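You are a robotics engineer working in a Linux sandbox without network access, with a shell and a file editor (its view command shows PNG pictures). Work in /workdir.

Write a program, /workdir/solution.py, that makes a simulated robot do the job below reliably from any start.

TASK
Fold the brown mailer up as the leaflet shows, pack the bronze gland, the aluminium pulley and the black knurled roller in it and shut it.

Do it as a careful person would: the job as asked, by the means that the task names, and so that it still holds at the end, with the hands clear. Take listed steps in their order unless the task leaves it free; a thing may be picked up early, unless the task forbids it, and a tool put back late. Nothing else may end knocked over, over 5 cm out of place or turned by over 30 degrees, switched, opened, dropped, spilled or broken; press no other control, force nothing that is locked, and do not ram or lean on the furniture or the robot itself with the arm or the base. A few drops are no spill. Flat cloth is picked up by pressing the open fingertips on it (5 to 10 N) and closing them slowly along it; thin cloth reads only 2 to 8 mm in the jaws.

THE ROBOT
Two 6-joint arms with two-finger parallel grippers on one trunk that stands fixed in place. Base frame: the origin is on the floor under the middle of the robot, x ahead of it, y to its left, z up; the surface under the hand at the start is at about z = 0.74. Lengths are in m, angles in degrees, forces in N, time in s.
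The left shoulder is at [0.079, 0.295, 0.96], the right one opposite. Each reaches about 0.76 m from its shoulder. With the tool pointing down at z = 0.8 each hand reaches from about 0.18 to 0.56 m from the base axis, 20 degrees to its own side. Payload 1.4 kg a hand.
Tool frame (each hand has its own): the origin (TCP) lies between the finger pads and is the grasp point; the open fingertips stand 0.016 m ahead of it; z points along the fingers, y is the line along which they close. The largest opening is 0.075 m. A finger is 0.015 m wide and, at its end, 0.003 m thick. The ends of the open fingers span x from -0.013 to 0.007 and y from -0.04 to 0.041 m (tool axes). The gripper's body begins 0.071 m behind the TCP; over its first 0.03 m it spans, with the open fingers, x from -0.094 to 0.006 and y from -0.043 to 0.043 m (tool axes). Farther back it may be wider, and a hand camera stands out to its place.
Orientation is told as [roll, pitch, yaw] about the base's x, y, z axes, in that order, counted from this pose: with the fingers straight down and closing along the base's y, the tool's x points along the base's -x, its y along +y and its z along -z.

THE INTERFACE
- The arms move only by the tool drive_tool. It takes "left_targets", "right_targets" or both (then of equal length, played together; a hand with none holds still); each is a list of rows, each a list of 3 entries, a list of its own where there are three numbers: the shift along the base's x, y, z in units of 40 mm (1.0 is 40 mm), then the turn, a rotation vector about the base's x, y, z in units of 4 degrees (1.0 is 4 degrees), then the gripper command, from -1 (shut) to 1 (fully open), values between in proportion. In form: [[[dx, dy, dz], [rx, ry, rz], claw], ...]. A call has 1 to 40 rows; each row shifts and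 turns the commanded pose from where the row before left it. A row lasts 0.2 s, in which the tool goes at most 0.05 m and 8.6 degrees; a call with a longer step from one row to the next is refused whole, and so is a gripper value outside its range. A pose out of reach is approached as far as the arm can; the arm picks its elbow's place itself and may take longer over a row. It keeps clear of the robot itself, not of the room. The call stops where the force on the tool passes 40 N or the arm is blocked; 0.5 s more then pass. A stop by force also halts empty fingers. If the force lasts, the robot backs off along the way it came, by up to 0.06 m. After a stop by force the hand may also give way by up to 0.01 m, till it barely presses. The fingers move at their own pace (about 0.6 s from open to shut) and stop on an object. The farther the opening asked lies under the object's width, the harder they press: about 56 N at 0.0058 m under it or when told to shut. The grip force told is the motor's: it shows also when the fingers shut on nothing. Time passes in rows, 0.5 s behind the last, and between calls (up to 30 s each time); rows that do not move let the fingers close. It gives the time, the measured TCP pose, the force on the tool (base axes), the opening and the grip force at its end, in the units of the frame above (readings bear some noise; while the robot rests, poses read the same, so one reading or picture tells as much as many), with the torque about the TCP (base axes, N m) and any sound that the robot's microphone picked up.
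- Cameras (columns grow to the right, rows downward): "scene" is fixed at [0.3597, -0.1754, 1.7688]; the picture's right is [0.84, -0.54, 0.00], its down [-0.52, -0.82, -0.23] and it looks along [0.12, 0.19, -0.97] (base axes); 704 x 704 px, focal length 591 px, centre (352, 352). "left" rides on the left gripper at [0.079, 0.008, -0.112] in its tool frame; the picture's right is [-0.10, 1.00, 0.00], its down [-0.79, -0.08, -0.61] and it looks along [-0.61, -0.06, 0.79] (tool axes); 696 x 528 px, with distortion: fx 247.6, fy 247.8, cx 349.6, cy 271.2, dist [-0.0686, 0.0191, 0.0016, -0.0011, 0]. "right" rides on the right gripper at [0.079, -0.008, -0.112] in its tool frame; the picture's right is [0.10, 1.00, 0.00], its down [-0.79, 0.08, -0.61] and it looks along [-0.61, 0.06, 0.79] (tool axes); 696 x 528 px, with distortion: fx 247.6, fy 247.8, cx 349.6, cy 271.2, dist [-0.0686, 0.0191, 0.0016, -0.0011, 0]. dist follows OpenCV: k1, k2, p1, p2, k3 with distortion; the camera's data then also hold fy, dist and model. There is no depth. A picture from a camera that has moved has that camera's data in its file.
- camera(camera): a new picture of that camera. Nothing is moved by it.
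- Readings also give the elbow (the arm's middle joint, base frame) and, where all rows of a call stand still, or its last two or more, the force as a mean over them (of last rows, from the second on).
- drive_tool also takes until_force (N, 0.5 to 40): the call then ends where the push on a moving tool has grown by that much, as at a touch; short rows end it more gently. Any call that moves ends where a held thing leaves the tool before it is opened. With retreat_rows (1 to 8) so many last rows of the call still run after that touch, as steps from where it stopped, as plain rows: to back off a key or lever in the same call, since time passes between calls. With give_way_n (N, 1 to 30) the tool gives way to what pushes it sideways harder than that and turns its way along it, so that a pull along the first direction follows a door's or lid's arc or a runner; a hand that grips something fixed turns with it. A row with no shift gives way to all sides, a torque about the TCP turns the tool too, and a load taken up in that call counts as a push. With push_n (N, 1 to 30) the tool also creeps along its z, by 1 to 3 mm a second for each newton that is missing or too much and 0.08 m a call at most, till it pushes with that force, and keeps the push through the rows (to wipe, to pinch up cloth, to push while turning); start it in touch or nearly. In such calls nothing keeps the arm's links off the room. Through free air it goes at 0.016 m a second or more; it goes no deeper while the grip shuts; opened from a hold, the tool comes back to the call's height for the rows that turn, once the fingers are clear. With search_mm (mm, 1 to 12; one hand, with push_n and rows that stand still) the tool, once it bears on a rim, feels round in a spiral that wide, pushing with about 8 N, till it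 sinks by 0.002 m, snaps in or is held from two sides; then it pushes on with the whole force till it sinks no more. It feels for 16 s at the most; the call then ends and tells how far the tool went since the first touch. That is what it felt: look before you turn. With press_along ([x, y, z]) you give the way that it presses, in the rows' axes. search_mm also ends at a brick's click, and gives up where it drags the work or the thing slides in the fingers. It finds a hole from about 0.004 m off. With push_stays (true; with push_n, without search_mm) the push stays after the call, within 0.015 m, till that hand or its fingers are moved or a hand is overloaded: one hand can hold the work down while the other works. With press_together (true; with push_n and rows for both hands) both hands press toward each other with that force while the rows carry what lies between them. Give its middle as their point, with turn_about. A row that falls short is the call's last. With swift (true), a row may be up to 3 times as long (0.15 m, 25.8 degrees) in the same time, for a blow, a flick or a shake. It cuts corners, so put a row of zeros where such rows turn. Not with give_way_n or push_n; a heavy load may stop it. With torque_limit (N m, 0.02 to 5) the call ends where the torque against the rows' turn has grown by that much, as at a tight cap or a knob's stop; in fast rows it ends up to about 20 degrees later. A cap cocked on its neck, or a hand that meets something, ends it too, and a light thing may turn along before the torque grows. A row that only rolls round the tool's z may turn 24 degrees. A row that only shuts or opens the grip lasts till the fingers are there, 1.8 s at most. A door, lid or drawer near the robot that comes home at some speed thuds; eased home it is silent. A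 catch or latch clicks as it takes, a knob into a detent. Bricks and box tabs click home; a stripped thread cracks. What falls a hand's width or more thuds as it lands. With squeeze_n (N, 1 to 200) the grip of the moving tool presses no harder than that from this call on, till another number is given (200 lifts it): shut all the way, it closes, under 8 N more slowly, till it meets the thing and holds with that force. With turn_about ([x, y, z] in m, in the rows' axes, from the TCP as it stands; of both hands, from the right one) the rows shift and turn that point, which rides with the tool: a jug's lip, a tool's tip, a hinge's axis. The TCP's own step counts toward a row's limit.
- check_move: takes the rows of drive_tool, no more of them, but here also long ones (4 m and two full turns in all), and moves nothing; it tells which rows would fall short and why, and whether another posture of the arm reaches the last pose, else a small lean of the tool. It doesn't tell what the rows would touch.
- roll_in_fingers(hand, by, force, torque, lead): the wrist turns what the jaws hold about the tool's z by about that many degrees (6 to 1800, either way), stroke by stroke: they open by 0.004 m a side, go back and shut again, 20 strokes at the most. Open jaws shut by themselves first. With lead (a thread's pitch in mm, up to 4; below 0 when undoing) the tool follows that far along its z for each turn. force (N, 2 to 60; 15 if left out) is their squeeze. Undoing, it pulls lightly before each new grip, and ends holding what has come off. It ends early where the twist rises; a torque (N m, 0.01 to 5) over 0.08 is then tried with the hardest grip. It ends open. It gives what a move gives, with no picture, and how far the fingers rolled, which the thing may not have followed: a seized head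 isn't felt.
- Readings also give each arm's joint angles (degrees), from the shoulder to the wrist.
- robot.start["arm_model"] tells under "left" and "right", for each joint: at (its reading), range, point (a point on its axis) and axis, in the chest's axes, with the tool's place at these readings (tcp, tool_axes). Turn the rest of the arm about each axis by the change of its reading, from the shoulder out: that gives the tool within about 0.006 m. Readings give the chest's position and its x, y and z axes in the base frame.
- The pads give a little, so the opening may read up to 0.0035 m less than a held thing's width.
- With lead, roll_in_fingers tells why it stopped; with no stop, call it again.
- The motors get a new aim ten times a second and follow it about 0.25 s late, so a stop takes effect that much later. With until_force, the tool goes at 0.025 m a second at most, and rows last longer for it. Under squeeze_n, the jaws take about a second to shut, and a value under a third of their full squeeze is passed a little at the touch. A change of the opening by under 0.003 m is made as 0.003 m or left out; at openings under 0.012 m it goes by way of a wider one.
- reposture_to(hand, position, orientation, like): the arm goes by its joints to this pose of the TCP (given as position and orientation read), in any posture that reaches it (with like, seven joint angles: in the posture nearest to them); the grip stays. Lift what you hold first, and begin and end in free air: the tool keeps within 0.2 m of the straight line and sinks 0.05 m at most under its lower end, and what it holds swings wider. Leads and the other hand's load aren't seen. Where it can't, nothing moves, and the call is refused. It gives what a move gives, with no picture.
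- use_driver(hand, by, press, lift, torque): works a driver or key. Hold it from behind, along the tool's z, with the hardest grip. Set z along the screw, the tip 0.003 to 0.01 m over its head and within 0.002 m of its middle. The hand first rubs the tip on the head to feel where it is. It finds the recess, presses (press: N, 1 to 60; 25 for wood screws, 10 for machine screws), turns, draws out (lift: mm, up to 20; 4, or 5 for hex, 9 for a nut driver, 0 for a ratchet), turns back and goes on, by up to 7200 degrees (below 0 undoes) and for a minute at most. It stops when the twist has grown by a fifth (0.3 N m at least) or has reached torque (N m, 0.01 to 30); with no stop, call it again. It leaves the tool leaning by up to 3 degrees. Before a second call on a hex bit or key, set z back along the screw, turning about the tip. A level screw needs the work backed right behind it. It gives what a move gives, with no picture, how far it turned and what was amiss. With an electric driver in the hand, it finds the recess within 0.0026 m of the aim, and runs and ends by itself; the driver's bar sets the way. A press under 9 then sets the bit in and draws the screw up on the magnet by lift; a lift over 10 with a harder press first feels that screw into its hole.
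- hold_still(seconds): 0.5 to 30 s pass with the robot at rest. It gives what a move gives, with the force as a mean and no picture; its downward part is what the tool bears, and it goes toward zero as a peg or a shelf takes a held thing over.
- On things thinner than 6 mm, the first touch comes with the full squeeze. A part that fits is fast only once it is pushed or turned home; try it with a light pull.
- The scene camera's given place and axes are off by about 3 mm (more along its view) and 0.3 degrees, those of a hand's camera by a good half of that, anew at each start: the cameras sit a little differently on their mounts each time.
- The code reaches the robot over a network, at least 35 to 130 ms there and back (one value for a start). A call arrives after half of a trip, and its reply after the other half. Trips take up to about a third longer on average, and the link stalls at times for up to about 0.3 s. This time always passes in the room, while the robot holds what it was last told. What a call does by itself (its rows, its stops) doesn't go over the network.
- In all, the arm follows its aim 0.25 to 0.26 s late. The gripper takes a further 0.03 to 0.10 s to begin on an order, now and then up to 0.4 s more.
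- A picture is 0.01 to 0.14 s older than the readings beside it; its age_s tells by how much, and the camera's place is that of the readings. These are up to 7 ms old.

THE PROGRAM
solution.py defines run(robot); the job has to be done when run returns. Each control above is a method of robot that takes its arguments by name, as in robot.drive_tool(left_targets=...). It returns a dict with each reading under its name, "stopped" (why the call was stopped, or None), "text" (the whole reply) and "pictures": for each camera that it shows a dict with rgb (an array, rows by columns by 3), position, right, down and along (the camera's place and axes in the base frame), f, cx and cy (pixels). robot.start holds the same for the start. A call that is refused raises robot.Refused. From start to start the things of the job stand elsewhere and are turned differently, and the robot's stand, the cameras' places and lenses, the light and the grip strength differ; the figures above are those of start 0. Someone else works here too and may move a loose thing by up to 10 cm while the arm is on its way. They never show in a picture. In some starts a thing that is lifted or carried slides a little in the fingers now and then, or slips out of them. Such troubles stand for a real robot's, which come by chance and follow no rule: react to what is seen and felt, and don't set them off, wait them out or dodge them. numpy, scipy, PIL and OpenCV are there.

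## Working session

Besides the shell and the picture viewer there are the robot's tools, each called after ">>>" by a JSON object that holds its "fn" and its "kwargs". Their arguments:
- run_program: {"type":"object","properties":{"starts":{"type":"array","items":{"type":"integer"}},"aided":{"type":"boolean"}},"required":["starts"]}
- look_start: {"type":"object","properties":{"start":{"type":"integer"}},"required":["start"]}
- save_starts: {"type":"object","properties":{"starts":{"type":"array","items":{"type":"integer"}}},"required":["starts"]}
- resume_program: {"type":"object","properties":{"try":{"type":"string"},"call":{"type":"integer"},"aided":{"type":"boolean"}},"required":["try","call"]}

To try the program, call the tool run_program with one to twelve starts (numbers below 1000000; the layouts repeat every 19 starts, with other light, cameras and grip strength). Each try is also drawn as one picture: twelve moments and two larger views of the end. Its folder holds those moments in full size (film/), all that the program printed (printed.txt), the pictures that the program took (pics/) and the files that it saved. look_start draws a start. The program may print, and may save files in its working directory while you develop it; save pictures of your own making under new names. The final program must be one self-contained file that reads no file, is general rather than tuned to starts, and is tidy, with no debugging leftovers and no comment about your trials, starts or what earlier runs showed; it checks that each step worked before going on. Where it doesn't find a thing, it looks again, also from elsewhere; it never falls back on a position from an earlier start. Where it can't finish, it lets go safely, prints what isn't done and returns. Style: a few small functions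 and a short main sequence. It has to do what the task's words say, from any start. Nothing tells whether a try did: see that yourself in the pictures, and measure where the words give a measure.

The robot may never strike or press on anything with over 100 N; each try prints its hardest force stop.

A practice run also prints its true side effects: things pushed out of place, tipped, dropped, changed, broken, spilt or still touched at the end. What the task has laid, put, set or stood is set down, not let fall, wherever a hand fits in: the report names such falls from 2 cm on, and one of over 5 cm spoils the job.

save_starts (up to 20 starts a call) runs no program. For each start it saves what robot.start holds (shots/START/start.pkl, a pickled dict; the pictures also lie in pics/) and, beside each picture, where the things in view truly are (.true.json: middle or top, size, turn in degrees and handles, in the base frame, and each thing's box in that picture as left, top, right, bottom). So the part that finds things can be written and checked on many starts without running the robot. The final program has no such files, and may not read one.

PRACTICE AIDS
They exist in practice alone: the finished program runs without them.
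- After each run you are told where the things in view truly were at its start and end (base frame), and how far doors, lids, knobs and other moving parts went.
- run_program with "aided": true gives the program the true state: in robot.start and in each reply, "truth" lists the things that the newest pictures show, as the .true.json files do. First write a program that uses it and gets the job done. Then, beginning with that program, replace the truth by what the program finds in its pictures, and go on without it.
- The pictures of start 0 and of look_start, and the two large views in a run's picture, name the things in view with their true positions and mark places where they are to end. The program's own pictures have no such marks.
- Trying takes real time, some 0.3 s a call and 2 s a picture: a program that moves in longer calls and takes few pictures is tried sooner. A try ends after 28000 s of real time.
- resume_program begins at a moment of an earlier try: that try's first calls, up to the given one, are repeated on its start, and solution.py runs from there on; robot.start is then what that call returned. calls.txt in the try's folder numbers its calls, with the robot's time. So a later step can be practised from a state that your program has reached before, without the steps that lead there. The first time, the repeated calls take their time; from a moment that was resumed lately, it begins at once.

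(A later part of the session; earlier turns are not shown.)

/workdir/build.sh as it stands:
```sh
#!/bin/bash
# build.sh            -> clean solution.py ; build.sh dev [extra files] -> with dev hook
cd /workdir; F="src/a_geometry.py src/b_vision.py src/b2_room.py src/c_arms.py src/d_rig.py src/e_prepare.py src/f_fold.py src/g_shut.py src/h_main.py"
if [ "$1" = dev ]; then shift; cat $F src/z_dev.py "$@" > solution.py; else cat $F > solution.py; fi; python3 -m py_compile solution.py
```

```bash
cd /workdir && cat src/f_fold.py
```

```text
# ---------------------------------------------------------------- folding in general

ELASTIC_ANGLE = 9.5
KEPT_SHARE = 0.63
DWELL = 6.0


def fold_for(rest):
    """How far a crease has to be folded to stay at an angle once it has sprung back."""
    return ELASTIC_ANGLE + rest / KEPT_SHARE


def rest_after(fold):
    return KEPT_SHARE * (fold - ELASTIC_ANGLE)


def stages(start, end, step):
    return np.linspace(start, end, 2 + int(abs(end - start) / step))[1:]


def sweep(rig, side, arc, angles, force, most):
    """Push a finger along an arc of aims, and learn the load from how far it lags."""
    drift = np.zeros(3)
    for number, angle in enumerate([*angles] + [angles[-1]] * 3):
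        aim, ahead = arc(angle), unit(arc(angle + 1).point - arc(angle - 1).point)
        drift -= ahead * (drift @ ahead)
        rig.move(side, aim.by(*drift).pushing(*(force * ahead)), pace=12)
        lag = aim.point - rig.here(side, aim.at).point
        if number + 1 >= len(angles) and (lag @ ahead < 2.5 or force == most):
            return
        force = np.clip(force + 0.2 * lag @ ahead, 0, most)
        drift += np.clip(0.6 * (lag - ahead * (lag @ ahead)), -4, 4)


def press_over(rig, side, arc, crease, target):
    """Press the front or back wall on from 135 degrees, which bends its ears back. Returns the angle reached."""
    outward, force, angle = -PANELS[crease].hinge[1] / -54, 5.0, 135.0
    while angle < target - 1 and force < 29:
        rig.move(side, arc(angle + 3).pushing(0, -0.25 * outward * force, -force))
        _, y, z = rig.here(side).point
        angle = 183 - np.degrees(np.arctan2(z - CARD / 2, 54 - outward * y))
        force += np.clip(0.5 * (target - angle), 1.5, 5)
    rig.move(side, arc(angle).pushing(0, -0.17 * outward * force, -0.7 * force))
    return min(angle, 165)


def hold_down(rig, side, aim, force, approach=110):
    rig.fly(side, aim.by(0, 0, 2).back(approach).opened(0), aim.by(0, 0, 4), pace=25)
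    rig.move(side, aim.pushing(0, 0, -force), pace=12)


def back_away(rig, side, distance):
    here = rig.here(side)
    rig.fly(side, here, here.back(distance), pace=18)


PINCH_SLANTS = (-3.5, -5.5, -2.5, -4.5)


def pinch_up(rig, side, spot, outward, slant, least, angles):
    """With one fingertip pressed on a spot, pinch the edge of the next panel and roll the hand to lift it.

    The slant shares the hand's weight between the tips. The jaws close to `least` at the most.
    """
    def rolled(angle, opening):
        return Aim(vec(*spot, CARD), lean(side, 0, outward * angle, 90), (0, outward * side * (opening / 2 + 2), 0))

    opening = rig.jaws(side, FULL_OPENING)
    flat, force = rolled(-6, opening), (0, -4 * outward, -24)
    rig.fly(side, flat.by(0, 0, 50), flat.by(0, 0, 18))
    rig.settle(side, flat.by(0, 0, 10))
    rig.move(side, flat, flat.pushing(0, 0, -24), rolled(slant, opening).pushing(*force))
    opening = rig.jaws(side, least, 14.5)
    for angle in angles if rig.arms[side].grip > 4 else ():
        rig.move(side, rolled(angle, opening).pushing(*force)._replace(twist=vec(0.25 * outward, 0, 0)))
    return rig.here(side, flat.at)._replace(point=flat.point)


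def end_pinch(rig, side, pinch, way_out):
    rig.together({side: [pinch.pushing(0, 0, -12).opened(FULL_OPENING)]}, 40, squeeze_n=UNLIMITED)
    rig.fly(side, pinch, pinch.by(*way_out), pace=20)


# ---------------------------------------------------------------- the front and back walls

def lift_flap(rig):
    """Bend the flap up a little, so that it can be gripped."""
    side = working_side(rig)
    for slant in PINCH_SLANTS:
        if rig.mailer["flap"] < 14:
            pinch = pinch_up(rig, side, (0, 218), 1, slant, 54, stages(0, 48, 7))
            rig.wait(DWELL / 2)
            end_pinch(rig, side, pinch, (0, -30, 45))
            rig.look({"flap": 22})
    require(rig.mailer["flap"] >= 14, "the flap does not lift")


def raise_back(rig):
    """Swing the back wall up by the flap. The flap is bent back meanwhile, which keeps the lid's crease straight."""
    side = working_side(rig)

    def arc(angle, flap, load=0.0):
        force = turn("x", angle) @ (0, load, 2 * load)
        return Aim(on_panel("flap", (side * 15, 262, 0), flap, 0, angle), lean(side, 30, max(angle + flap, 33) - 90, 90),
                   force=force, twist=vec(-0.24 * load, 0, 0))

    seen = rig.look()
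    if seen["back"] > 40:
        return
    grip = arc(seen["back"], seen["flap"] + seen["lid"])
    outside = grip.by(*(turn("x", seen["back"] + seen["flap"] + seen["lid"]) @ (side * 19, 34, 0)))
    rig.fly(side, outside.by(0, 0, 70).opened(20), outside.by(0, 0, 20))
    hold_down(rig, -side, Aim(vec(0, 15, CARD), lean(-side, 38, swing=85)), 16)
    rig.settle(side, outside)
    rig.move(side, grip)
    require(rig.jaws(side, 0, 40) > 1.0, "the fingers missed the flap")
    rig.move(side, *[arc(angle, max(32 - angle, 8), 1) for angle in stages(seen["back"], 104, 10)], pace=14)
    rig.wait(DWELL / 2)
    rig.move(side, *[arc(angle, 20) for angle in stages(104, 52, 12)], pace=18)
    rig.jaws(side, 30)
    back_away(rig, side, 60)
    back_away(rig, -side, 160)
    rig.fly(side, Aim(vec(0, 160, 235), lean(side, 20, -10, 90)), Aim(vec(0, 50, 170), lean(side, 10, -20, 90)))
    require(rig.look({"back": 50, "lid": 0, "flap": 20}, drift=6)["back"] > 40, "the back wall does not stay raised")


def pinch_front(rig, side):
    """Lift the front wall's edge and keep it lifted. Returns the hand's aim."""
    for slant in PINCH_SLANTS:
        pinch = pinch_up(rig, side, (22 * side, -49.5), -1, slant, 58.5, (6, 12, 17, 22))
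        if rig.look({"front": 18}, 10)["front"] > 12:
            return pinch
        end_pinch(rig, side, pinch, (0, 10, 45))
    raise Failed("the front wall does not lift")


def fold_front(rig):
    """Fold the front wall over so far that it will stay nearly upright."""
    holder = working_side(rig)
    pusher = -holder

    def arc(angle, radius=None):
        point = (55 * pusher, -54 - (radius or interp(angle, (20, 45, 130), (51, 52, 54))), interp(angle, (20, 50), (-9, -3)))
        axes = lean(pusher, interp(angle, (20, 60, 140), (58, 55, 25)), swing=interp(angle, (20, 90, 140), (95, 100, 115)))
        return Aim(on_panel("front", point, angle), axes)

    angle = rig.look()["front"]
    wedge = Aim(vec(55 * pusher, -135, 10), arc(0).axes)
    rig.fly(pusher, wedge.by(0, -55, 60).opened(0), wedge.by(0, -50, 15))
    if angle < 16:
        pinch = pinch_front(rig, holder)
        rig.move(pusher, wedge, arc(17), arc(23), pace=15)
        end_pinch(rig, holder, pinch, (0, 25, 35))
        angle = 23
    else:
        rig.move(pusher, wedge.by(0, 0, 0.3 * angle), arc(angle - 8), pace=15)
    hold_down(rig, holder, Aim(vec(-15 * holder, 15, CARD), lean(holder, 0, -22, 90)), 20, 35)
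    target = fold_for(83)
    for _ in range(3):
        sweep(rig, pusher, arc, stages(angle, 138, 16), 5, 9)
        press_over(rig, pusher, arc, "front", target)
        rig.wait(DWELL)
        angle = 62
        rig.move(pusher, *map(arc, stages(138, angle, 20)), pace=25)
        rest = rig.look({"front": 83, **dict.fromkeys(ears("front"), -5)}, 15)["front"]
        require(rest > 50, "the finger slipped off the front wall")
        if rest > 76:
            break
        target = min(162, target + (83 - rest) / KEPT_SHARE)
    rig.fly(pusher, arc(angle, 90), Aim(vec(100 * pusher, -230, 130), lean(pusher, 30, swing=80)))
    back_away(rig, holder, 110)
    require(rig.look({"front": rest}, 4)["front"] > 66, "the front wall does not stay up")


def ears(wall):
    return [f"{word} {wall} ear" for word in SIDES.values()]


def front_grip(side, angle, x=40, out=35):
    return Aim(on_panel("front", (side * x, -96, 0), angle), lean(side, out, 90 - max(angle, 72), 90))


def grip_front(rig, side, squeeze=30, **posture):
    angle = np.clip(rig.mailer["front"], 55, 98)
    grip = front_grip(side, angle, **posture)
    above = grip.by(0, -24 * np.cos(np.radians(angle)), 40)
    rig.fly(side, above.by(0, 0, 40).opened(36), above)
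    rig.settle(side, grip)
    require(rig.jaws(side, 0, squeeze) > 1.0, "the fingers missed the front wall")


def let_go_upward(rig, side, opening, height=55):
    here = rig.here(side)
    rig.move(side, here, pace=25)
    rig.jaws(side, opening)
    rig.fly(side, here.by(0, 0, height), pace=20)


def carry(rig):
    """Take the mailer by its front wall and bring it to the station, with the lid away from the robot."""
    for _ in range(4):
        way = way_to(rig, {**STATION, "x": STATION["x"] - 18})
        if arrived(way, 10, 4):
            return
        side = working_side(rig)
        grip_front(rig, side, 15, x=25, out=8)
        frames, here = frames_along(rig, way), rig.here(side)
        rig.move(side, *[here.carried(np.linalg.inv(frames[0]) @ frame) for frame in frames[1:]], pace=20)
        expect_at(rig, frames[-1])
        let_go_upward(rig, side, 36, 70)
        stand_by(rig)
        rig.look({"front": rig.mailer["front"]}, 6, drift=12)
    raise Failed("the mailer does not follow the hand")


def fold_back(rig):
    """Fold the back wall over so far that it will stay upright."""
    def arc(angle):
        point = (-55, 54 + interp(angle, (95, 125), (110, 56)), interp(angle, (95, 125), (-8, -3)))
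        axes = lean(LEFT, interp(angle, (95, 130, 170), (62, 30, 20)), interp(angle, (75, 90), (-14, 0)), interp(angle, (95, 135), (0, 80)),
                    interp(angle, (45, 75, 90, 120, 170), (5, -4, -8, -25, -10)))
        return Aim(on_panel("back", point, angle), axes, opening=0)

    def beside(angle):
        return Aim(arc(angle).point + (-110, 0, 20), lean(LEFT, 62, swing=15), opening=0)

    start = min(rig.look()["back"], 90) - 8
    hold_down(rig, RIGHT, Aim(vec(185, 0, CARD), lean(RIGHT, 35)), 20)
    rig.move(LEFT, beside(start), *map(arc, [start, *stages(start, 100, 16), 110, 120, 130, 138]), pace=20)
    target = press_over(rig, LEFT, arc, "back", fold_for(93))
    rig.wait(DWELL + 4)
    rig.fly(LEFT, arc(target), *map(arc, stages(target, 76, 10)), beside(76), pace=25)
    back_away(rig, RIGHT, 70)
    stand_by(rig)
    seen = rig.look({"back": 92, "front": 68, "flap": 20, **dict.fromkeys(ears("back"), -30)}, drift=5)
    require(seen["back"] > 80, "the back wall does not stay up")


def set_back_upright(rig, side=RIGHT):
    """Nudge the back wall till it stands just short of upright, where the side walls pass both it and the wings."""
    extra = 0.0
    for _ in range(5):
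        angle = rig.mailer["back"]
        if 85 < angle < 90.7:
            return
        way = np.sign(88 - angle)

        def arc(at, x=60):
            axes = lean(side, 62, swing=interp(at, (45, 100), (15, -5))) if way > 0 else lean(side, 30, 56)
            return Aim(on_panel("back", (side * x, 204, -5 * way), at), axes, opening=0)

        clear = angle - 12 * way
        rig.fly(side, arc(clear, 200), arc(clear))
        for _ in range(3):
            rig.move(side, arc(88 + way * (extra - 1.5)).pushing(0, -0.7 * way, 0), pace=8)
            rig.move(side, arc(88 - 14 * way), pace=15)
            angle = rig.look({"back": 88}, 5, sides=(-side,))["back"]
            if way * (88 - angle) < 2.5:
                break
            extra += way * (88 - angle)
        rig.fly(side, arc(88 - 14 * way, 200))
        stand_by(rig, [side])
        extra = 0.0
    raise Failed("the back wall does not stay upright")


# ---------------------------------------------------------------- the ears

def hold_by_front(rig, side, angle):
    """Grip the front wall, stand it at an angle, draw the mailer to the station and press it down."""
    grip_front(rig, side)
    frames = frames_along(rig, way_to(rig, STATION))
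    expect_at(rig, frames[-1])
    rig.move(side, front_grip(side, angle), front_grip(side, angle), front_grip(side, angle).pushing(0, 0, -14), pace=12)
    rig.look({"front": angle}, 4, drift=max(3, length(difference(frames[0], frames[-1])) / 2))


def fold_back_ear(rig, side, target):
    name, wall = f"{SIDES[side]} back ear", min(rig.mailer["back"], 90)

    def arc(angle):
        point = (side * interp(angle, (120, 170), (136, 132)), interp(angle, (0, 40, 90), (65, 67, 78)), -4)
        axes = lean(side, interp(angle, (120, 170), (60, 52)), swing=interp(angle, (0, 90, 140, 175), (0, 5, 30, 55)))
        return Aim(on_panel(name, point, angle, interp(angle, (30, 90, 140), (wall, min(wall, 89), 78))), axes)

    way_in = ((220, 20, 100), (190, 116, 50), (113, 116, 16), (116, 88, 13))
    rig.fly(side, *[Aim(vec(side * x, y, z), arc(0).axes, opening=0) for x, y, z in way_in], pace=25, trust=0)
    sweep(rig, side, arc, stages(-45, target, 19), 2, 5)
    rig.wait(DWELL)
    rig.fly(side, *map(arc, stages(target, 75, 20)), arc(75).by(side * 50, -10, 60), pace=25)
    return rig.look({name: rest_after(target), "back": 82})[name]


def fold_front_ear(rig, side, target, opening=55):
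    name, wall = f"{SIDES[side]} front ear", rig.mailer["front"]

    def arc(angle):
        axes = lean(side, 40, 0, 90, interp(angle, (0, 90), (15, 0)))
        return Aim(on_panel(name, (side * 133, -85, -4), angle, wall), axes, (0, -side * (opening / 2 + 1), 0), opening=opening)

    start = min(rig.mailer[name], 85) - 25
    rig.fly(side, arc(start).by(side * 40, 0, 100), arc(start).by(0, 0, 70), arc(start))
    sweep(rig, side, arc, stages(start, target, 22), 1.5, 5)
    rig.wait(DWELL)
    rig.fly(side, *map(arc, stages(target, 72, 20)), arc(72).by(0, 0, 70), pace=25)
    return rig.look({name: rest_after(target)})[name]


def fold_ears(rig, side):
    """Fold both ears of one side in, while the other hand holds the front wall."""
    hold_by_front(rig, -side, 84)
    for wall, fold in (("back", fold_back_ear), ("front", fold_front_ear)):
        target = fold_for(98)
        for _ in range(3):
            if rig.mailer[f"{SIDES[side]} {wall} ear"] < 87:
                target = min(176, target + max(0, 98 - fold(rig, side, target)) / KEPT_SHARE)
        require(rig.mailer[f"{SIDES[side]} {wall} ear"] > 82, f"the {SIDES[side]} {wall} ear does not stay in")
    let_go_upward(rig, -side, 30)
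    stand_by(rig)
    rig.look({"front": 84}, 4)


# ---------------------------------------------------------------- the double side walls

def side_wall(side, outer, top, inner):
    return {f"{SIDES[side]} {name}": angle for name, angle in (("outer", outer), ("top", top), ("inner", inner))}


def straddle(side, x=94, z=22):
    """The fingers on both sides of a double wall, with the palm on its top."""
    axes, palm = lean(side, 0, 46), vec(6, 0, -75)
    return Aim(vec(side * x, 32, z) + axes @ palm, axes, palm)


def lift_side_wall(rig, side):
    """Tip the mailer so that a finger gets under the flat side wall, set it down again and raise the wall."""
    def arc(angle):
        point = on_panel(f"{SIDES[side]} outer", (side * 216.3, -5, interp(angle, (20, 50), (-9, -3))), angle)
        return Aim(point, lean(side, interp(angle, (20, 50, 90), (58, 50, 25)), interp(angle, (20, 60, 90), (0, 20, 30))))

    if f"{SIDES[-side]} inner" in rig.locked:
        rig.fly(-side, straddle(-side).by(0, -20, 70).opened(40), straddle(-side).by(0, -10, 35))
        rig.settle(-side, straddle(-side, z=28))
        rig.move(-side, straddle(-side).pushing(0, 0, -12))
        require(rig.jaws(-side, 0, 25) > 5, "the fingers missed the double wall")
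        grip, tipping = straddle(-side, 95, 23), pose(up(6)) @ about((-100 * side, 0, 0), turn("y", -6 * side))
    else:
        hold_by_front(rig, -side, 90)
        grip, tipping = front_grip(-side, 90), pose(up(10)) @ about((0, 54, 0), turn("x", -9) @ turn("y", -3 * side))
    wedge = Aim(vec(side * 255, -5, 12), arc(0).axes, opening=0)
    rig.together({-side: [grip, grip.carried(tipping)], side: [wedge.by(-side * 35, -15, 140), wedge.by(side * 7, 0, 58)]}, 20)
    rig.move(side, wedge, wedge.by(-side * 35, 0, 0), pace=15)
    rig.together({-side: [grip, grip.pushing(0, 0, -13)], side: [arc(17), arc(22)]})
    require(rig.look(side_wall(side, 14, 7, 6), 6, drift=4)[f"{SIDES[side]} outer"] > 7, "the finger did not get under the side wall")
    rig.move(side, *map(arc, (35, 50, 65, 80, 90)), pace=15)
    require(rig.look(side_wall(side, 83, 8, 7), 8)[f"{SIDES[side]} outer"] > 70, "the side wall did not come up")


def roll_side_wall(rig, side):
    """With one finger behind the raised wall, roll its inner half over the ears and down."""
    def rolling(x, z, out, push=(0, 0), opening=48):
        point = vec(side * x, interp(z, (30, 100), (28, 10)), z)
        axes = lean(side, out, interp(z, (30, 100), (46, 35)))
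        return Aim(point, axes, (0, side * opening / 2, 0), vec(side * push[0], 0, push[1]), opening=opening)

    rig.move(side, *[rolling(101, 116, 25, opening=opening) for opening in (10, 20, 30, 40, 48)])
    rig.move(side, rolling(85, 112, 25, (-2.5, 0)), rolling(70, 99, 25, (-2, -2)), rolling(66, 78, 25, (-1, -4)),
             rolling(65, 68, 25, (0, -4.5)), pace=8)
    rig.move(side, rolling(56, 65, 25, (-2, -4)), rolling(54, 47, 15, (-2, -3)), pace=8)
    rig.move(side, rolling(53, 32, 8, (-2, -2)), pace=8)
    for opening in (34, 21):
        rig.jaws(side, opening)
        rig.move(side, straddle(side, 99 - opening / 2, 28), pace=8)


def seat_side_wall(rig, side):
    """Squeeze the double wall, ease the grip and press on its top till the tabs click into the floor."""
    rig.clicks = 0
    for eased in (8.4, 9.4, 7.6, 9.0, 8.0):
        rig.jaws(side, 0, 30)
        rig.move(side, straddle(side, z=27), pace=8)
        rig.jaws(side, 14)
        rig.jaws(side, eased, 30)
        for force in (12, 20, 25):
            rig.move(side, straddle(side).pushing(0, 0, -force), pace=8)
            if rig.clicks >= 2:
                return
        rig.move(side, straddle(side, z=28), pace=15)
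        rig.jaws(side, 20)


def leave_side_wall(rig, side):
    rig.move(side, straddle(side, z=27), pace=25)
    rig.jaws(side, 50)
    rig.fly(side, straddle(side).by(0, -20, 78), pace=20)


def close_side(rig, side):
    """Raise one side wall, roll it in over the ears and lock it."""
    first = f"{SIDES[-side]} inner" not in rig.locked
    if first:
        set_back_upright(rig, side)
    lift_side_wall(rig, side)
    roll_side_wall(rig, side)
    seat_side_wall(rig, side)
    leave_side_wall(rig, side)
    let_go_upward(rig, -side, 30) if first else leave_side_wall(rig, -side)
    stand_by(rig)
    closed = {**side_wall(side, 90, 80, 99), f"{SIDES[side]} back ear": 90, f"{SIDES[side]} front ear": 90}
    rig.mailer = {**rig.mailer, **closed}
    seen = rig.look({**side_wall(side, 90, 80, 99), "front": 90, "back": 90}, 5, drift=5)
    require(rig.clicks or abs(seen[f"{SIDES[side]} outer"] - 90) < 3, f"the {SIDES[side]} wall did not lock")
    rig.mailer = {**rig.mailer, **closed}
    rig.locked |= set(closed)
```

```bash
cd /workdir && cat src/g_shut.py src/c_arms.py; CARD=4 python3 dry2.py 0 | grep -i -E "put_in|shove|fail|err" | head -20
```

```text
# ---------------------------------------------------------------- packing

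Berth = namedtuple("Berth", "x y tilt shove flank height")
BERTHS = dict(zip(PARTS, (Berth(-24, 19, 38, -23, 15, 15), Berth(24, 18, 38, 18, 25, 9), Berth(-1, -14, 26, 0, 21, 9))))


def shove(rig, side, berth, axes):
    """Push a part that was just set down along the mailer's floor, by its flank, to make room for the next."""
    way = np.sign(berth.shove)
    touching = Aim(vec(berth.x - way * (berth.flank + 3), berth.y, berth.height), axes)
    rig.jaws(side, 0)
    rig.settle(side, touching.by(-8 * way, 0, 18))
    rig.move(side, touching.by(-8 * way, 0, 0), touching.by(berth.shove, 0, 0).pushing(way, 0, 0), pace=5)
    rig.move(side, touching.by(berth.shove - 6 * way, 0, 20), pace=12)


def put_in(rig, part):
    """Carry a part into the open mailer and set it down. Returns whether it stayed in the hand all the way."""
    berth = BERTHS[part]
    side, tilt, foot_in_hand = pick_up(rig, part, berth.tilt)
    if abs(tilt - berth.tilt) > 4:
        set_aside(rig, part, side, tilt)
        side, tilt, foot_in_hand = pick_up(rig, part, berth.tilt)
    down = Aim(vec(berth.x, berth.y, CARD), lean(side, 0, tilt), foot_in_hand)
    del rig.feet[part]
    rig.move(side, rig.here(side).by(0, 0, 10), Aim(vec(side * 190, -20, 45), down.axes), pace=30)
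    rig.move(side, Aim(vec(side * 150, -20, 105), down.axes), down.by(0, -12, 98), down.by(0, 0, 50), pace=30)
    rig.settle(side, down.by(0, 0, 22), slack=20)
    rig.move(side, down.pushing(0, 0, -1.5), pace=4)
    held = holds(rig, side, part)
    rig.jaws(side, 2 * part.radius + 7)
    rig.fly(side, down.by(0, 0, 30), pace=12)
    if held and berth.shove:
        shove(rig, side, berth, down.axes)
    rig.fly(side, down.by(0, -8, 72), Aim(vec(side * 40, -50, 110), down.axes), pace=25)
    stand_by(rig, [side])
    rig.look()
    return held


def is_inside(rig, part):
    floor = place(frame_of(rig.mailer) @ pose(up(CARD - TABLE_Z)), grid(np.arange(-70, 71, 3.0), np.arange(-33, 34, 3.0)).reshape(-1, 3))
    return part in find_parts([rig.view(), rig.view(LEFT), rig.view(RIGHT)], floor, 0.42)


def pack(rig, part):
    """Put a part in the mailer. One that slips has to turn up either on the table or in the mailer."""
    for _ in range(3):
        if not is_found(rig, part):
            stand_by(rig)
            return require(is_inside(rig, part), f"the {part.name} is lost")
        if put_in(rig, part):
            return
    raise Failed(f"the {part.name} keeps slipping from the fingers")


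# ---------------------------------------------------------------- the lid

def lid_grip(side):
    return Aim(vec(side * 72, 53, 128), lean(side, 68, 0, 90))


def hold_lid(rig, side):
    rig.fly(side, Aim(vec(side * 210, 10, 150), lean(side, 40, 10, 45), opening=34), lid_grip(side).back(95), lid_grip(side).back(40))
    rig.settle(side, lid_grip(side))
    require(rig.jaws(side, 0, 45) > 1.0, "the fingers missed the lid")
    rig.move(side, lid_grip(side).pushing(0, 0, -8))
    rig.look()


def release_sideways(rig, side, aim, opening):
    rig.move(side, aim, pace=25)
    rig.jaws(side, opening)
    rig.fly(side, aim.back(100), pace=18)


def fold_flap(rig):
    def arc(angle, x=45):
        point = on_panel("flap", (x, 271.5, interp(angle, (0, 90), (-7, -3))), angle, 0, 90)
        return Aim(point, lean(RIGHT, interp(angle, (0, 90), (62, 52)), interp(angle, (60, 125), (0, 45))), opening=0)

    target = fold_for(75)
    for _ in range(3):
        start = rig.mailer["flap"] - 25
        if start > 42:
            return
        rig.fly(RIGHT, Aim(vec(200, 20, 200), arc(0).axes, opening=0), arc(start, 170), arc(start))
        sweep(rig, RIGHT, arc, stages(start, target, 20), 1.5, 6)
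        rig.wait(DWELL)
        rig.fly(RIGHT, *map(arc, stages(target, 45, 20)), arc(45, 170), pace=25)
        target = min(target + (75 - rig.look({"flap": 75})["flap"]) / KEPT_SHARE, 145)
    raise Failed("the flap does not stay folded")


def wing_pinch(side, angle=0):
    """Both a folded wing and the lid between the fingers, with the lid at an angle."""
    grip = Aim(vec(side * 57, 51, 114.5), lean(side, interp(angle, (15, 60), (70, 72)), 0, 90))
    return grip.carried(about((0, 54, 67.5), turn("x", angle)))


def fold_wing(rig, side, opening=58):
    """Sweep a wing round with one finger of the open hand, then pinch it to the lid."""
    name = f"{SIDES[side]} wing"

    def arc(angle):
        point = on_panel(name, (side * 127, interp(angle, (0, 90), (162.5, 168.5)), -4), angle, 0, 90)
        axes = lean(side, 70, 0, 90, interp(angle, (0, 90), (10, 0)))
        return Aim(point, axes, (0, side * (opening / 2 + 1), 0), opening=opening)

    rig.fly(side, arc(0).by(side * 73, -8, 40), arc(0).by(side * 58, 14, 15), arc(0).by(0, 14, 0))
    rig.move(side, *[arc(angle).pushing(*(2.5 * unit(arc(angle + 1).point - arc(angle).point))) for angle in range(0, 141, 20)], pace=12)
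    rig.move(side, wing_pinch(side), pace=8)
    require(rig.jaws(side, 0, 28) > 4, f"the {name} is not between the fingers")
    rig.move(side, wing_pinch(side).pushing(0, 0, -8))
    rig.look({name: 172}, 4)


def crease_lid(rig):
    """Bend the lid forward by its pinched wings, so that it will shut without pushing the mailer away."""
    def bent(side, angle, force):
        push = force * turn("x", angle) @ (0, -1, 0) - up(interp(angle, (0, 40), (5, 1)))
        return wing_pinch(side, angle).pushing(*push)

    rig.together({side: [bent(side, angle, 1) for angle in (10, 20, 30, 40, 48)] for side in SIDES})
    rig.wait(DWELL)
    rest = rest_after(48)
    rig.together({side: [bent(side, 38, 0), wing_pinch(side, rest)] for side in SIDES})
    for side in SIDES:
        rig.jaws(side, 44)
    rig.fly_together({side: [wing_pinch(side, rest).back(100)] for side in SIDES}, 15)
    rig.look({"lid": rest, **{f"{word} wing": rest_after(172) for word in SIDES.values()}}, 4)


def fold_lid_parts(rig):
    """Fold the flap and the wings while one hand or the other holds the lid."""
    hold_lid(rig, LEFT)
    fold_flap(rig)
    fold_wing(rig, RIGHT)
    release_sideways(rig, LEFT, lid_grip(LEFT), 30)
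    fold_wing(rig, LEFT)
    crease_lid(rig)
    require(min(rig.mailer[f"{word} wing"] for word in SIDES.values()) > 88, "a wing does not stay folded")


def shut(rig):
    """Push the lid down with one hand while the other guides the flap in behind the front wall."""
    def on_lid(angle, x=-15):
        axes = lean(LEFT, interp(angle, (0, 50, 90), (62, 50, 35)), interp(angle, (50, 90), (0, 10)), 0, interp(angle, (0, 40), (4, 0)))
        return Aim(on_panel("lid", (x, 205, -interp(angle, (50, 90), (7, 3))), angle, 90), axes, opening=0)

    def pressed(angle, force):
        return on_lid(angle).pushing(*(force * turn("x", angle) @ (0, -1, 0)))

    def on_flap(angle, lid=50, gap=4):
        return Aim(on_panel("flap", (20, 266.5, -gap), angle, lid, 90), lean(RIGHT, 46, 11, 90, 8))

    start, flap, aside = min(rig.mailer["lid"], 45), rig.mailer["flap"], Aim(vec(180, -60, 150), lean(RIGHT, 48, 0, 90), opening=0)
    rig.fly_together({LEFT: [Aim(vec(-190, 50, 160), lean(LEFT, 58, 10, 0, 10), opening=0), on_lid(start - 18, -110), on_lid(start - 12)],
                      RIGHT: [aside]})
    sweep(rig, LEFT, on_lid, (start, (start + 50) / 2, 50), 0.5, 3)
    rig.look({"lid": 47}, 5)
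    rig.move(RIGHT, on_flap(flap - 9, gap=28)._replace(axes=aside.axes), on_flap(flap - 5, gap=12), pace=20)
    sweep(rig, RIGHT, on_flap, stages(flap - 10, 112, 14), 1, 5)
    rig.together({RIGHT: [on_flap(112, 54).pushing(0, 3, 0)], LEFT: [pressed(54, 2)]}, 8)
    rig.move(LEFT, *[pressed(angle, 2.5) for angle in (58, 62, 68)], pace=8)
    rig.fly(RIGHT, Aim(vec(35, -70, 95), on_flap(112).axes), aside, pace=20)
    rig.look({"lid": 63, "flap": 107}, 5)
    rig.move(LEFT, *[pressed(angle, 4) for angle in (75, 83, 90)], pressed(90, 12), pace=8)
    rig.wait(DWELL)
    rig.fly(LEFT, on_lid(90), on_lid(90).by(-15, 0, 60), pace=20)
    stand_by(rig)
    rig.wait(DWELL)
    require(is_shut(rig), "the lid does not stay shut")


def is_shut(rig):
    """Do the pictures fit a shut lid better than one that is ajar?"""
    seen = rig.look({"lid": 91, "flap": 89}, 0.5)
    options = [{**seen, "lid": lid, "flap": flap} for lid, flap in ((91, 89), (83, 97), (72, 106), (80, 76), (55, 76))]
    rig.mailer = max(options, key=lambda option: agreement(rig.views, option)[1])
    return rig.mailer is options[0]


# ---------------------------------------------------------------- the arms

JOINTS = [0, 1, 3, 4, 5, 6]
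JOINT_STIFFNESS = vec(80, 80, 80, 10, 10, 10)
ERROR_SPREAD = np.repeat([2.0, 10.0, 1.5, 0.2], [6, 3, 3, 3])
FULL_OPENING = 75.0
NOTHING = np.zeros(3)


class Aim(namedtuple("Aim", "point axes at force twist opening", defaults=(NOTHING, NOTHING, NOTHING, None))):
    """The point `at` of the tool, counted from between the fingertips, goes to `point` and pushes there."""

    def by(self, *shift):
        return self._replace(point=self.point + vec(*shift))

    def back(self, distance):
        return self.by(*(-distance * self.axes[:, 2]))

    def pushing(self, *force):
        return self._replace(force=vec(*force))

    def opened(self, opening):
        return self._replace(opening=opening)

    def carried(self, motion):
        return self._replace(point=place(motion, self.point), axes=motion[:3, :3] @ self.axes)


def lean(side, out=0.0, back=0.0, yaw=0.0, swing=0.0):
    """Tool axes in the mailer's frame.

    The jaws close along X at yaw 0 and along Y at yaw 90. The hand then leans out to its side and back
    toward the robot, and swings its fingers round toward the lid.
    """
    return turn("z", -side * swing) @ turn("x", back) @ turn("y", side * out) @ turn("z", 90 + side * yaw) @ TOOL_DOWN


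def block(xs, ys, zs):
    return [(x, y, z) for x in xs for y in ys for z in zs]


def link(start, end, radius):
    along = unit(end - start)
    across = unit(np.cross(along, (0.3, 0.5, 0.8)))
    corners = block((-radius, radius), (-radius, radius), (-radius, np.linalg.norm(end - start) + radius))
    return solid(place(pose(start, np.c_[across, np.cross(along, across), along]), corners))


class Arm:
    """One arm: its readings, what it was last told, and how its readings differ from the truth."""

    def __init__(self, name, start):
        model = start["arm_model"][name]
        self.name = name
        self.pivots, self.axes, self.zero = (np.array(model[key])[JOINTS] for key in ("point", "axis", "at"))
        self.tool = pose(1000 * np.array(model["tcp"]), np.array(model["tool_axes"]).T) @ pose(up(TIP))
        self.chest = pose(1000 * np.array(start["chest position"]))
        self.errors, self.sightings, self.loaded = np.zeros(15), [], False
        self.sag, self.sag_known = np.zeros(6), False
        self.read(start)
        self.told, self.told_opening = self.reading, min(self.opening, FULL_OPENING)

    def read(self, reply):
        axes = Rotation.from_euler("xyz", reply[f"{self.name}_orientation"], degrees=True).as_matrix() @ TOOL_DOWN
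        self.reading = pose(1000 * np.array(reply[f"{self.name}_position"]), axes) @ pose(up(TIP))
        self.angles = np.array(reply[f"{self.name}_joint angles"])[JOINTS]
        self.opening, self.grip = 1000 * reply[f"{self.name}_opening"], reply[f"{self.name}_grip_force"]

    def chain(self, angles):
        """Points on the joints' axes, the axes, and the pose of the fingertips."""
        frame, pivots, axes = self.chest, [], []
        for pivot, axis, angle in zip(1000 * self.pivots, self.axes, angles - self.zero):
            pivots.append(place(frame, pivot))
            axes.append(frame[:3, :3] @ axis)
            frame = frame @ about(pivot, turn(axis, angle))
        return np.array(pivots), np.array(axes), frame @ self.tool

    def jacobian(self, angles):
        pivots, axes, tip = self.chain(angles)
        return np.r_[np.cross(np.radians(axes), tip[:3, 3] - pivots).T, axes.T], tip

    def solve(self, target, angles):
        for _ in range(20):
            slope, tip = self.jacobian(angles)
            miss = difference(tip, target)
            if np.abs(miss).max() < 0.2:
                break
            change = np.linalg.solve(slope.T @ slope + 1e-3 * np.eye(6), slope.T @ miss)
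            angles = angles + change * min(1, 25 / np.abs(change).max())
        return angles

    def flexed(self, angles, change):
        return self.chain(angles + change)[2] @ np.linalg.inv(self.chain(angles)[2])

    def correction(self, angles, errors):
        """From read to true poses. The errors are six joint offsets, the base's shift and the camera's mount."""
        return pose(errors[6:9]) @ self.flexed(angles, errors[:6])

    def tip(self):
        return self.correction(self.angles, self.errors) @ self.reading

    def camera(self, given, angles, errors):
        return self.correction(angles, errors) @ given @ nudged(np.eye(4), errors[9:])

    def calibrate(self, given, seen, information):
        """Fit the errors to all sightings so far: camera poses as they were given and as they were seen."""
        spread = np.linalg.inv(information + 1e-4 * np.eye(6)) + np.diag(np.repeat([0.4, 0.12], 3) ** 2)
        self.sightings.append((given, self.angles, seen, np.linalg.cholesky(np.linalg.inv(spread)).T))

        def misses(errors):
            each = [weight @ difference(self.camera(g, angles, errors), s) for g, angles, s, weight in self.sightings]
            return np.concatenate([miss / (1 + miss @ miss / 60) ** 0.25 for miss in each] + [errors / ERROR_SPREAD])

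        self.errors = least_squares(misses, self.errors, x_scale=ERROR_SPREAD, ftol=1e-4).x

    def order(self, aim, frame, angles):
        """The pose to ask for so that the soft arm holds an aim, and its joint angles there."""
        target = frame @ pose(aim.point, aim.axes) @ pose(-vec(*aim.at))
        angles = self.solve(target, angles)
        force, twist = frame[:3, :3] @ aim.force, frame[:3, :3] @ aim.twist
        slope = self.jacobian(angles)[0]
        moment = np.cross(target[:3, :3] @ vec(*aim.at), force) / 1000 + twist
        give = np.degrees((np.degrees(slope[:3].T @ force) / 1000 + slope[3:].T @ moment) / JOINT_STIFFNESS)
        read_angles = angles - self.errors[:6]
        wanted = np.linalg.inv(self.correction(read_angles, self.errors)) @ target
        return nudged(self.flexed(read_angles, give) @ wanted, self.sag), angles

    def solids(self, from_outside):
        """Rough shapes of the hand and, for other cameras than its own, of the arm."""
        gap = self.opening / 2
        parts = [block((-6, 6), (s * gap, s * (gap + 2)), [0]) + block((-90, 6), (s * gap, s * (gap + 30)), (-71, -87))
                 for s in SIDES]
        parts += [block((-95, 8), (-58, 58), (-84, -118)), block((-74, -14), (-30, 30), (-118, -216))]
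        if from_outside:
            parts.append(block((-20, 100), (-14, 14), (-120, -150)))
        solids = [solid(place(self.tip(), part), 7 if from_outside else 3) for part in parts]
        if from_outside:
            pivots, axes, _ = self.chain(self.angles)
            solids += [link(pivots[i], pivots[i + 1], 42) for i in (1, 2, 3)] + [link(pivots[4], pivots[4] + 15 * axes[4], 40)]
        return solids
call 332  play:693<settle:749<put_in:1492<pack:1516  l lid=1@2/2 f3-
call 335  play:693<put_in:1496<pack:1516  l floor=2@1/4 f0-  l lid=1@4/4 f3+  l lt=2@1/4 f3+  l li=2@1/4 f3+  l lfe=3@1/4 f3+  l lw=2@4/4 f3+
call 337  play:693<settle:749<shove:1476<put_in:1498<pack:1516  l lid=2@1/2 f3+
call 340  play:693<put_in:1499<pack:1516  l flap=2@2/5 f3+
call 349  play:693<settle:749<put_in:1492<pack:1516  l lid=2@2/2 f3-
call 352  play:693<put_in:1496<pack:1516  l floor=2@1/4 f0-  l lid=2@4/4 f3-  l rw=1@4/4 f3-
call 354  play:693<settle:749<shove:1476<put_in:1498<pack:1516  l lid=2@1/3 f3-
call 357  play:693<put_in:1499<pack:1516  l flap=1@3/7 f3-
```

```bash
cd /workdir && echo "UNTIL, TRIES = 99, 2" > /tmp/x.py; ./build.sh dev /tmp/x.py && tail -2 solution.py && cp -r src src_bak_c13
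```

```text
    log('END'); print('t', round(_S['t']))
UNTIL, TRIES = 99, 2
```

>>> {"fn": "run_program", "kwargs": {"starts": [11,13,14,15,16,17,18,4,5,8], "aided": true}}

```text
start 11: the program ran to its end; ended at 931 s after 627 calls; force stops 1, the hardest at 40 N; side effects: none; picture: runs/095_start11/film.png
truly, at the start (base frame, m): brown mailer middle [0.399, 0.038, 0.741], turned -85.0 degrees; bronze gland middle [0.603, 0.24, 0.748], turned -127.0 degrees; brown mailer inside top [0.403, 0.038, 0.743], turned -85.0 degrees; aluminium pulley middle [0.517, 0.208, 0.748], turned -17.0 degrees; black knurled roller middle [0.636, -0.25, 0.748], turned -118.0 degrees; brown mailer left wall top middle [0.385, 0.205, 0.741], turned to 0.0 degrees (shut 90.0, open 0.0); brown mailer left inner wall middle [0.382, 0.241, 0.741], turned to 0.0 degrees (shut 90.0, open 0.0); brown mailer left outer wall middle [0.388, 0.169, 0.741], turned to -0.0 degrees (shut 90.0, open 0.0); brown mailer left front ear middle [0.304, 0.15, 0.741], turned to -0.0 degrees (shut 90.0, open 0.0); brown mailer left back ear middle [0.474, 0.163, 0.741], turned to 0.0 degrees (shut 90.0, open 0.0); brown mailer right front ear middle [0.323, -0.087, 0.741], turned to -0.0 degrees (shut 90.0, open 0.0); brown mailer right wall top middle [0.412, -0.129, 0.741], turned to 0.0 degrees (shut 90.0, open 0.0); brown mailer right outer wall middle [0.409, -0.093, 0.741], turned to -0.0 degrees (shut 90.0, open 0.0); brown mailer right inner wall middle [0.415, -0.165, 0.741], turned to 0.0 degrees (shut 90.0, open 0.0); brown mailer front wall middle [0.312, 0.031, 0.741], turned to 0.0 degrees (shut 90.0, open 0.0); brown mailer back wall middle [0.486, 0.045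, 0.741], turned to -0.0 degrees (shut 90.0, open 0.0)
truly, at the end (base frame, m): brown mailer middle [0.404, -0.008, 0.741], turned -90.0 degrees; brown mailer right wall top middle [0.404, -0.103, 0.808], turned to 89.4 degrees (shut 90.0, open 0.0); brown mailer left wall top middle [0.404, 0.087, 0.808], turned to 80.4 degrees (shut 90.0, open 0.0); brown mailer right outer wall middle [0.404, -0.106, 0.775], turned to 89.6 degrees (shut 90.0, open 0.0); brown mailer left outer wall middle [0.404, 0.091, 0.775], turned to 89.7 degrees (shut 90.0, open 0.0); brown mailer left inner wall middle [0.404, 0.084, 0.776], turned to 98.9 degrees (shut 90.0, open 0.0); brown mailer right inner wall middle [0.404, -0.099, 0.775], turned to 89.9 degrees (shut 90.0, open 0.0); brown mailer right lid wing middle [0.405, -0.089, 0.781], turned to 103.2 degrees (shut 90.0, open 0.0); brown mailer lid middle [0.404, -0.008, 0.805], turned to 91.4 degrees (shut 90.0, open 0.0); brown mailer front wall middle [0.35, -0.008, 0.774], turned to 89.2 degrees (shut 90.0, open 0.0); brown mailer tuck flap middle [0.353, -0.008, 0.773], turned to 88.2 degrees (shut 90.0, open 0.0); brown mailer back wall middle [0.457, -0.008, 0.775], turned to 91.1 degrees (shut 90.0, open 0.0)
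truly, parts that move: brown mailer left wall top turns from 90 (shut) to 0 (open) degrees: 0 at the start, 0 to 98.8 on the way, 80.4 at the end; brown mailer left inner wall turns from 90 (shut) to 0 (open) degrees: 0 at the start, 0 to 110.1 on the way, 98.9 at the end; brown mailer left outer wall turns from 90 (shut) to 0 (open) degrees: -0 at the start, -0 to 90.5 on the way, 89.7 at the end; brown mailer left front ear turns from 90 (shut) to 0 (open) degrees: -0 at the start, -5.7 to 163.5 on the way, 89.5 at the end; brown mailer left back ear turns from 90 (shut) to 0 (open) degrees: 0 at the start, -36.4 to 167.4 on the way, 89.5 at the end; brown mailer right front ear turns from 90 (shut) to 0 (open) degrees: -0 at the start, -5.7 to 167.1 on the way, 89.5 at the end; brown mailer right wall top turns from 90 (shut) to 0 (open) degrees: 0 at the start, -0.3 to 98.5 on the way, 89.4 at the end; brown mailer right outer wall turns from 90 (shut) to 0 (open) degrees: -0 at the start, -0 to 90.6 on the way, 89.6 at the end
t147 5 turn the mailer: stopped in row 14 (left hand): the force on the tool passed its limit at 40 N (the reading
ALL DONE
t 930

start 13: the program ran to its end; ended at 870 s after 631 calls; force stops 0; side effects: none; picture: runs/095_start13/film.png
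truly, at the start (base frame, m): brown mailer middle [0.302, 0.059, 0.741], turned -103.0 degrees; bronze gland middle [0.531, 0.331, 0.748], turned 159.0 degrees; brown mailer inside top [0.306, 0.058, 0.743], turned -103.0 degrees; aluminium pulley middle [0.428, 0.36, 0.748], turned 155.0 degrees; black knurled roller middle [0.456, -0.191, 0.748], turned -172.0 degrees; brown mailer right outer wall middle [0.273, -0.069, 0.741], turned to -0.0 degrees (shut 90.0, open 0.0); brown mailer right front ear middle [0.192, -0.038, 0.741], turned to -0.0 degrees (shut 90.0, open 0.0); brown mailer right wall top middle [0.265, -0.105, 0.741], turned to 0.0 degrees (shut 90.0, open 0.0); brown mailer right back ear middle [0.36, -0.076, 0.741], turned to 0.0 degrees (shut 90.0, open 0.0); brown mailer right inner wall middle [0.257, -0.14, 0.741], turned to 0.0 degrees (shut 90.0, open 0.0); brown mailer left inner wall middle [0.347, 0.258, 0.741], turned to 0.0 degrees (shut 90.0, open 0.0); brown mailer left wall top middle [0.339, 0.223, 0.741], turned to 0.0 degrees (shut 90.0, open 0.0); brown mailer front wall middle [0.217, 0.078, 0.741], turned to 0.0 degrees (shut 90.0, open 0.0); brown mailer left outer wall middle [0.331, 0.187, 0.741], turned to -0.0 degrees (shut 90.0, open 0.0); brown mailer left front ear middle [0.245, 0.194, 0.741], turned to -0.0 degrees (shut 90.0, open 0.0); brown mailer back wall middle [0.387, 0.04, 0.741], turned to -0.0 degrees (shut 90.0, open 0.0)
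truly, at the end (base frame, m): brown mailer right wall top middle [0.415, -0.097, 0.808], turned to 89.3 degrees (shut 90.0, open 0.0); brown mailer left wall top middle [0.417, 0.093, 0.808], turned to 80.1 degrees (shut 90.0, open 0.0); brown mailer right outer wall middle [0.415, -0.101, 0.775], turned to 89.6 degrees (shut 90.0, open 0.0); brown mailer left outer wall middle [0.417, 0.096, 0.775], turned to 89.7 degrees (shut 90.0, open 0.0); brown mailer right inner wall middle [0.415, -0.094, 0.775], turned to 90.0 degrees (shut 90.0, open 0.0); brown mailer left inner wall middle [0.417, 0.089, 0.776], turned to 99.2 degrees (shut 90.0, open 0.0); brown mailer right lid wing middle [0.417, -0.084, 0.781], turned to 103.3 degrees (shut 90.0, open 0.0); brown mailer lid middle [0.416, -0.002, 0.805], turned to 91.4 degrees (shut 90.0, open 0.0); brown mailer front wall middle [0.362, -0.002, 0.774], turned to 89.2 degrees (shut 90.0, open 0.0); brown mailer tuck flap middle [0.365, -0.002, 0.773], turned to 88.2 degrees (shut 90.0, open 0.0); brown mailer back wall middle [0.469, -0.003, 0.775], turned to 91.1 degrees (shut 90.0, open 0.0); leaflet middle [0.778, 0.083, 0.873], turned -103.0 degrees
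truly, parts that move: brown mailer right outer wall turns from 90 (shut) to 0 (open) degrees: -0 at the start, -0 to 90.5 on the way, 89.6 at the end; brown mailer right front ear turns from 90 (shut) to 0 (open) degrees: -0 at the start, -11.8 to 162.7 on the way, 89.5 at the end; brown mailer right wall top turns from 90 (shut) to 0 (open) degrees: 0 at the start, -0.3 to 98.8 on the way, 89.3 at the end; brown mailer right back ear turns from 90 (shut) to 0 (open) degrees: 0 at the start, -68.9 to 163.6 on the way, 89.5 at the end; brown mailer right inner wall turns from 90 (shut) to 0 (open) degrees: 0 at the start, 0 to 110.2 on the way, 90 at the end; brown mailer left inner wall turns from 90 (shut) to 0 (open) degrees: 0 at the start, 0 to 110.3 on the way, 99.2 at the end; brown mailer left wall top turns from 90 (shut) to 0 (open) degrees: 0 at the start, 0 to 98.9 on the way, 80.1 at the end; brown mailer front wall turns from 90 (shut) to 0 (open) degrees: 0 at the start, 0 to 140.7 on the way, 89.2 at the end
ALL DONE
t 870

start 14: the program ran to its end; ended at 849 s after 603 calls; force stops 0; side effects: none; picture: runs/095_start14/film.png
truly, at the start (base frame, m): brown mailer middle [0.471, -0.088, 0.741], turned -27.0 degrees; bronze gland middle [0.36, 0.215, 0.748], turned -3.0 degrees; brown mailer inside top [0.473, -0.085, 0.743], turned -27.0 degrees; aluminium pulley middle [0.474, 0.243, 0.748], turned 28.0 degrees; black knurled roller middle [0.498, -0.361, 0.748], turned -62.0 degrees; brown mailer left front ear middle [0.326, -0.11, 0.741], turned to -0.0 degrees (shut 90.0, open 0.0); brown mailer front wall middle [0.432, -0.166, 0.741], turned to 0.0 degrees (shut 90.0, open 0.0); brown mailer left inner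 wall middle [0.29, 0.005, 0.741], turned to 0.0 degrees (shut 90.0, open 0.0); brown mailer left outer wall middle [0.354, -0.028, 0.741], turned to -0.0 degrees (shut 90.0, open 0.0); brown mailer left wall top middle [0.322, -0.012, 0.741], turned to 0.0 degrees (shut 90.0, open 0.0); brown mailer left back ear middle [0.405, 0.042, 0.741], turned to 0.0 degrees (shut 90.0, open 0.0); brown mailer right front ear middle [0.538, -0.219, 0.741], turned to -0.0 degrees (shut 90.0, open 0.0); brown mailer left lid wing middle [0.451, 0.116, 0.741], turned to 0.0 degrees (shut 90.0, open 0.0); brown mailer right outer wall middle [0.588, -0.148, 0.741], turned to -0.0 degrees (shut 90.0, open 0.0); brown mailer back wall middle [0.511, -0.011, 0.741], turned to -0.0 degrees (shut 90.0, open 0.0); brown mailer right wall top middle [0.621, -0.165, 0.741], turned to 0.0 degrees (shut 90.0, open 0.0)
truly, at the end (base frame, m): brown mailer middle [0.407, 0.01, 0.741], turned -90.0 degrees; brown mailer left wall top middle [0.407, 0.105, 0.808], turned to 80.7 degrees (shut 90.0, open 0.0); brown mailer right wall top middle [0.407, -0.085, 0.808], turned to 89.6 degrees (shut 90.0, open 0.0); brown mailer left outer wall middle [0.407, 0.108, 0.775], turned to 89.7 degrees (shut 90.0, open 0.0); brown mailer left inner wall middle [0.407, 0.101, 0.776], turned to 98.6 degrees (shut 90.0, open 0.0); brown mailer left lid wing middle [0.408, 0.091, 0.782], turned to 103.7 degrees (shut 90.0, open 0.0); brown mailer right outer wall middle [0.407, -0.089, 0.775], turned to 89.6 degrees (shut 90.0, open 0.0); brown mailer right inner wall middle [0.407, -0.082, 0.775], turned to 89.8 degrees (shut 90.0, open 0.0); brown mailer right lid wing middle [0.408, -0.072, 0.782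], turned to 103.2 degrees (shut 90.0, open 0.0); brown mailer lid middle [0.407, 0.01, 0.806], turned to 90.9 degrees (shut 90.0, open 0.0); brown mailer tuck flap middle [0.355, 0.01, 0.774], turned to 88.7 degrees (shut 90.0, open 0.0); brown mailer front wall middle [0.352, 0.01, 0.774], turned to 89.3 degrees (shut 90.0, open 0.0); brown mailer back wall middle [0.46, 0.01, 0.775], turned to 91.1 degrees (shut 90.0, open 0.0)
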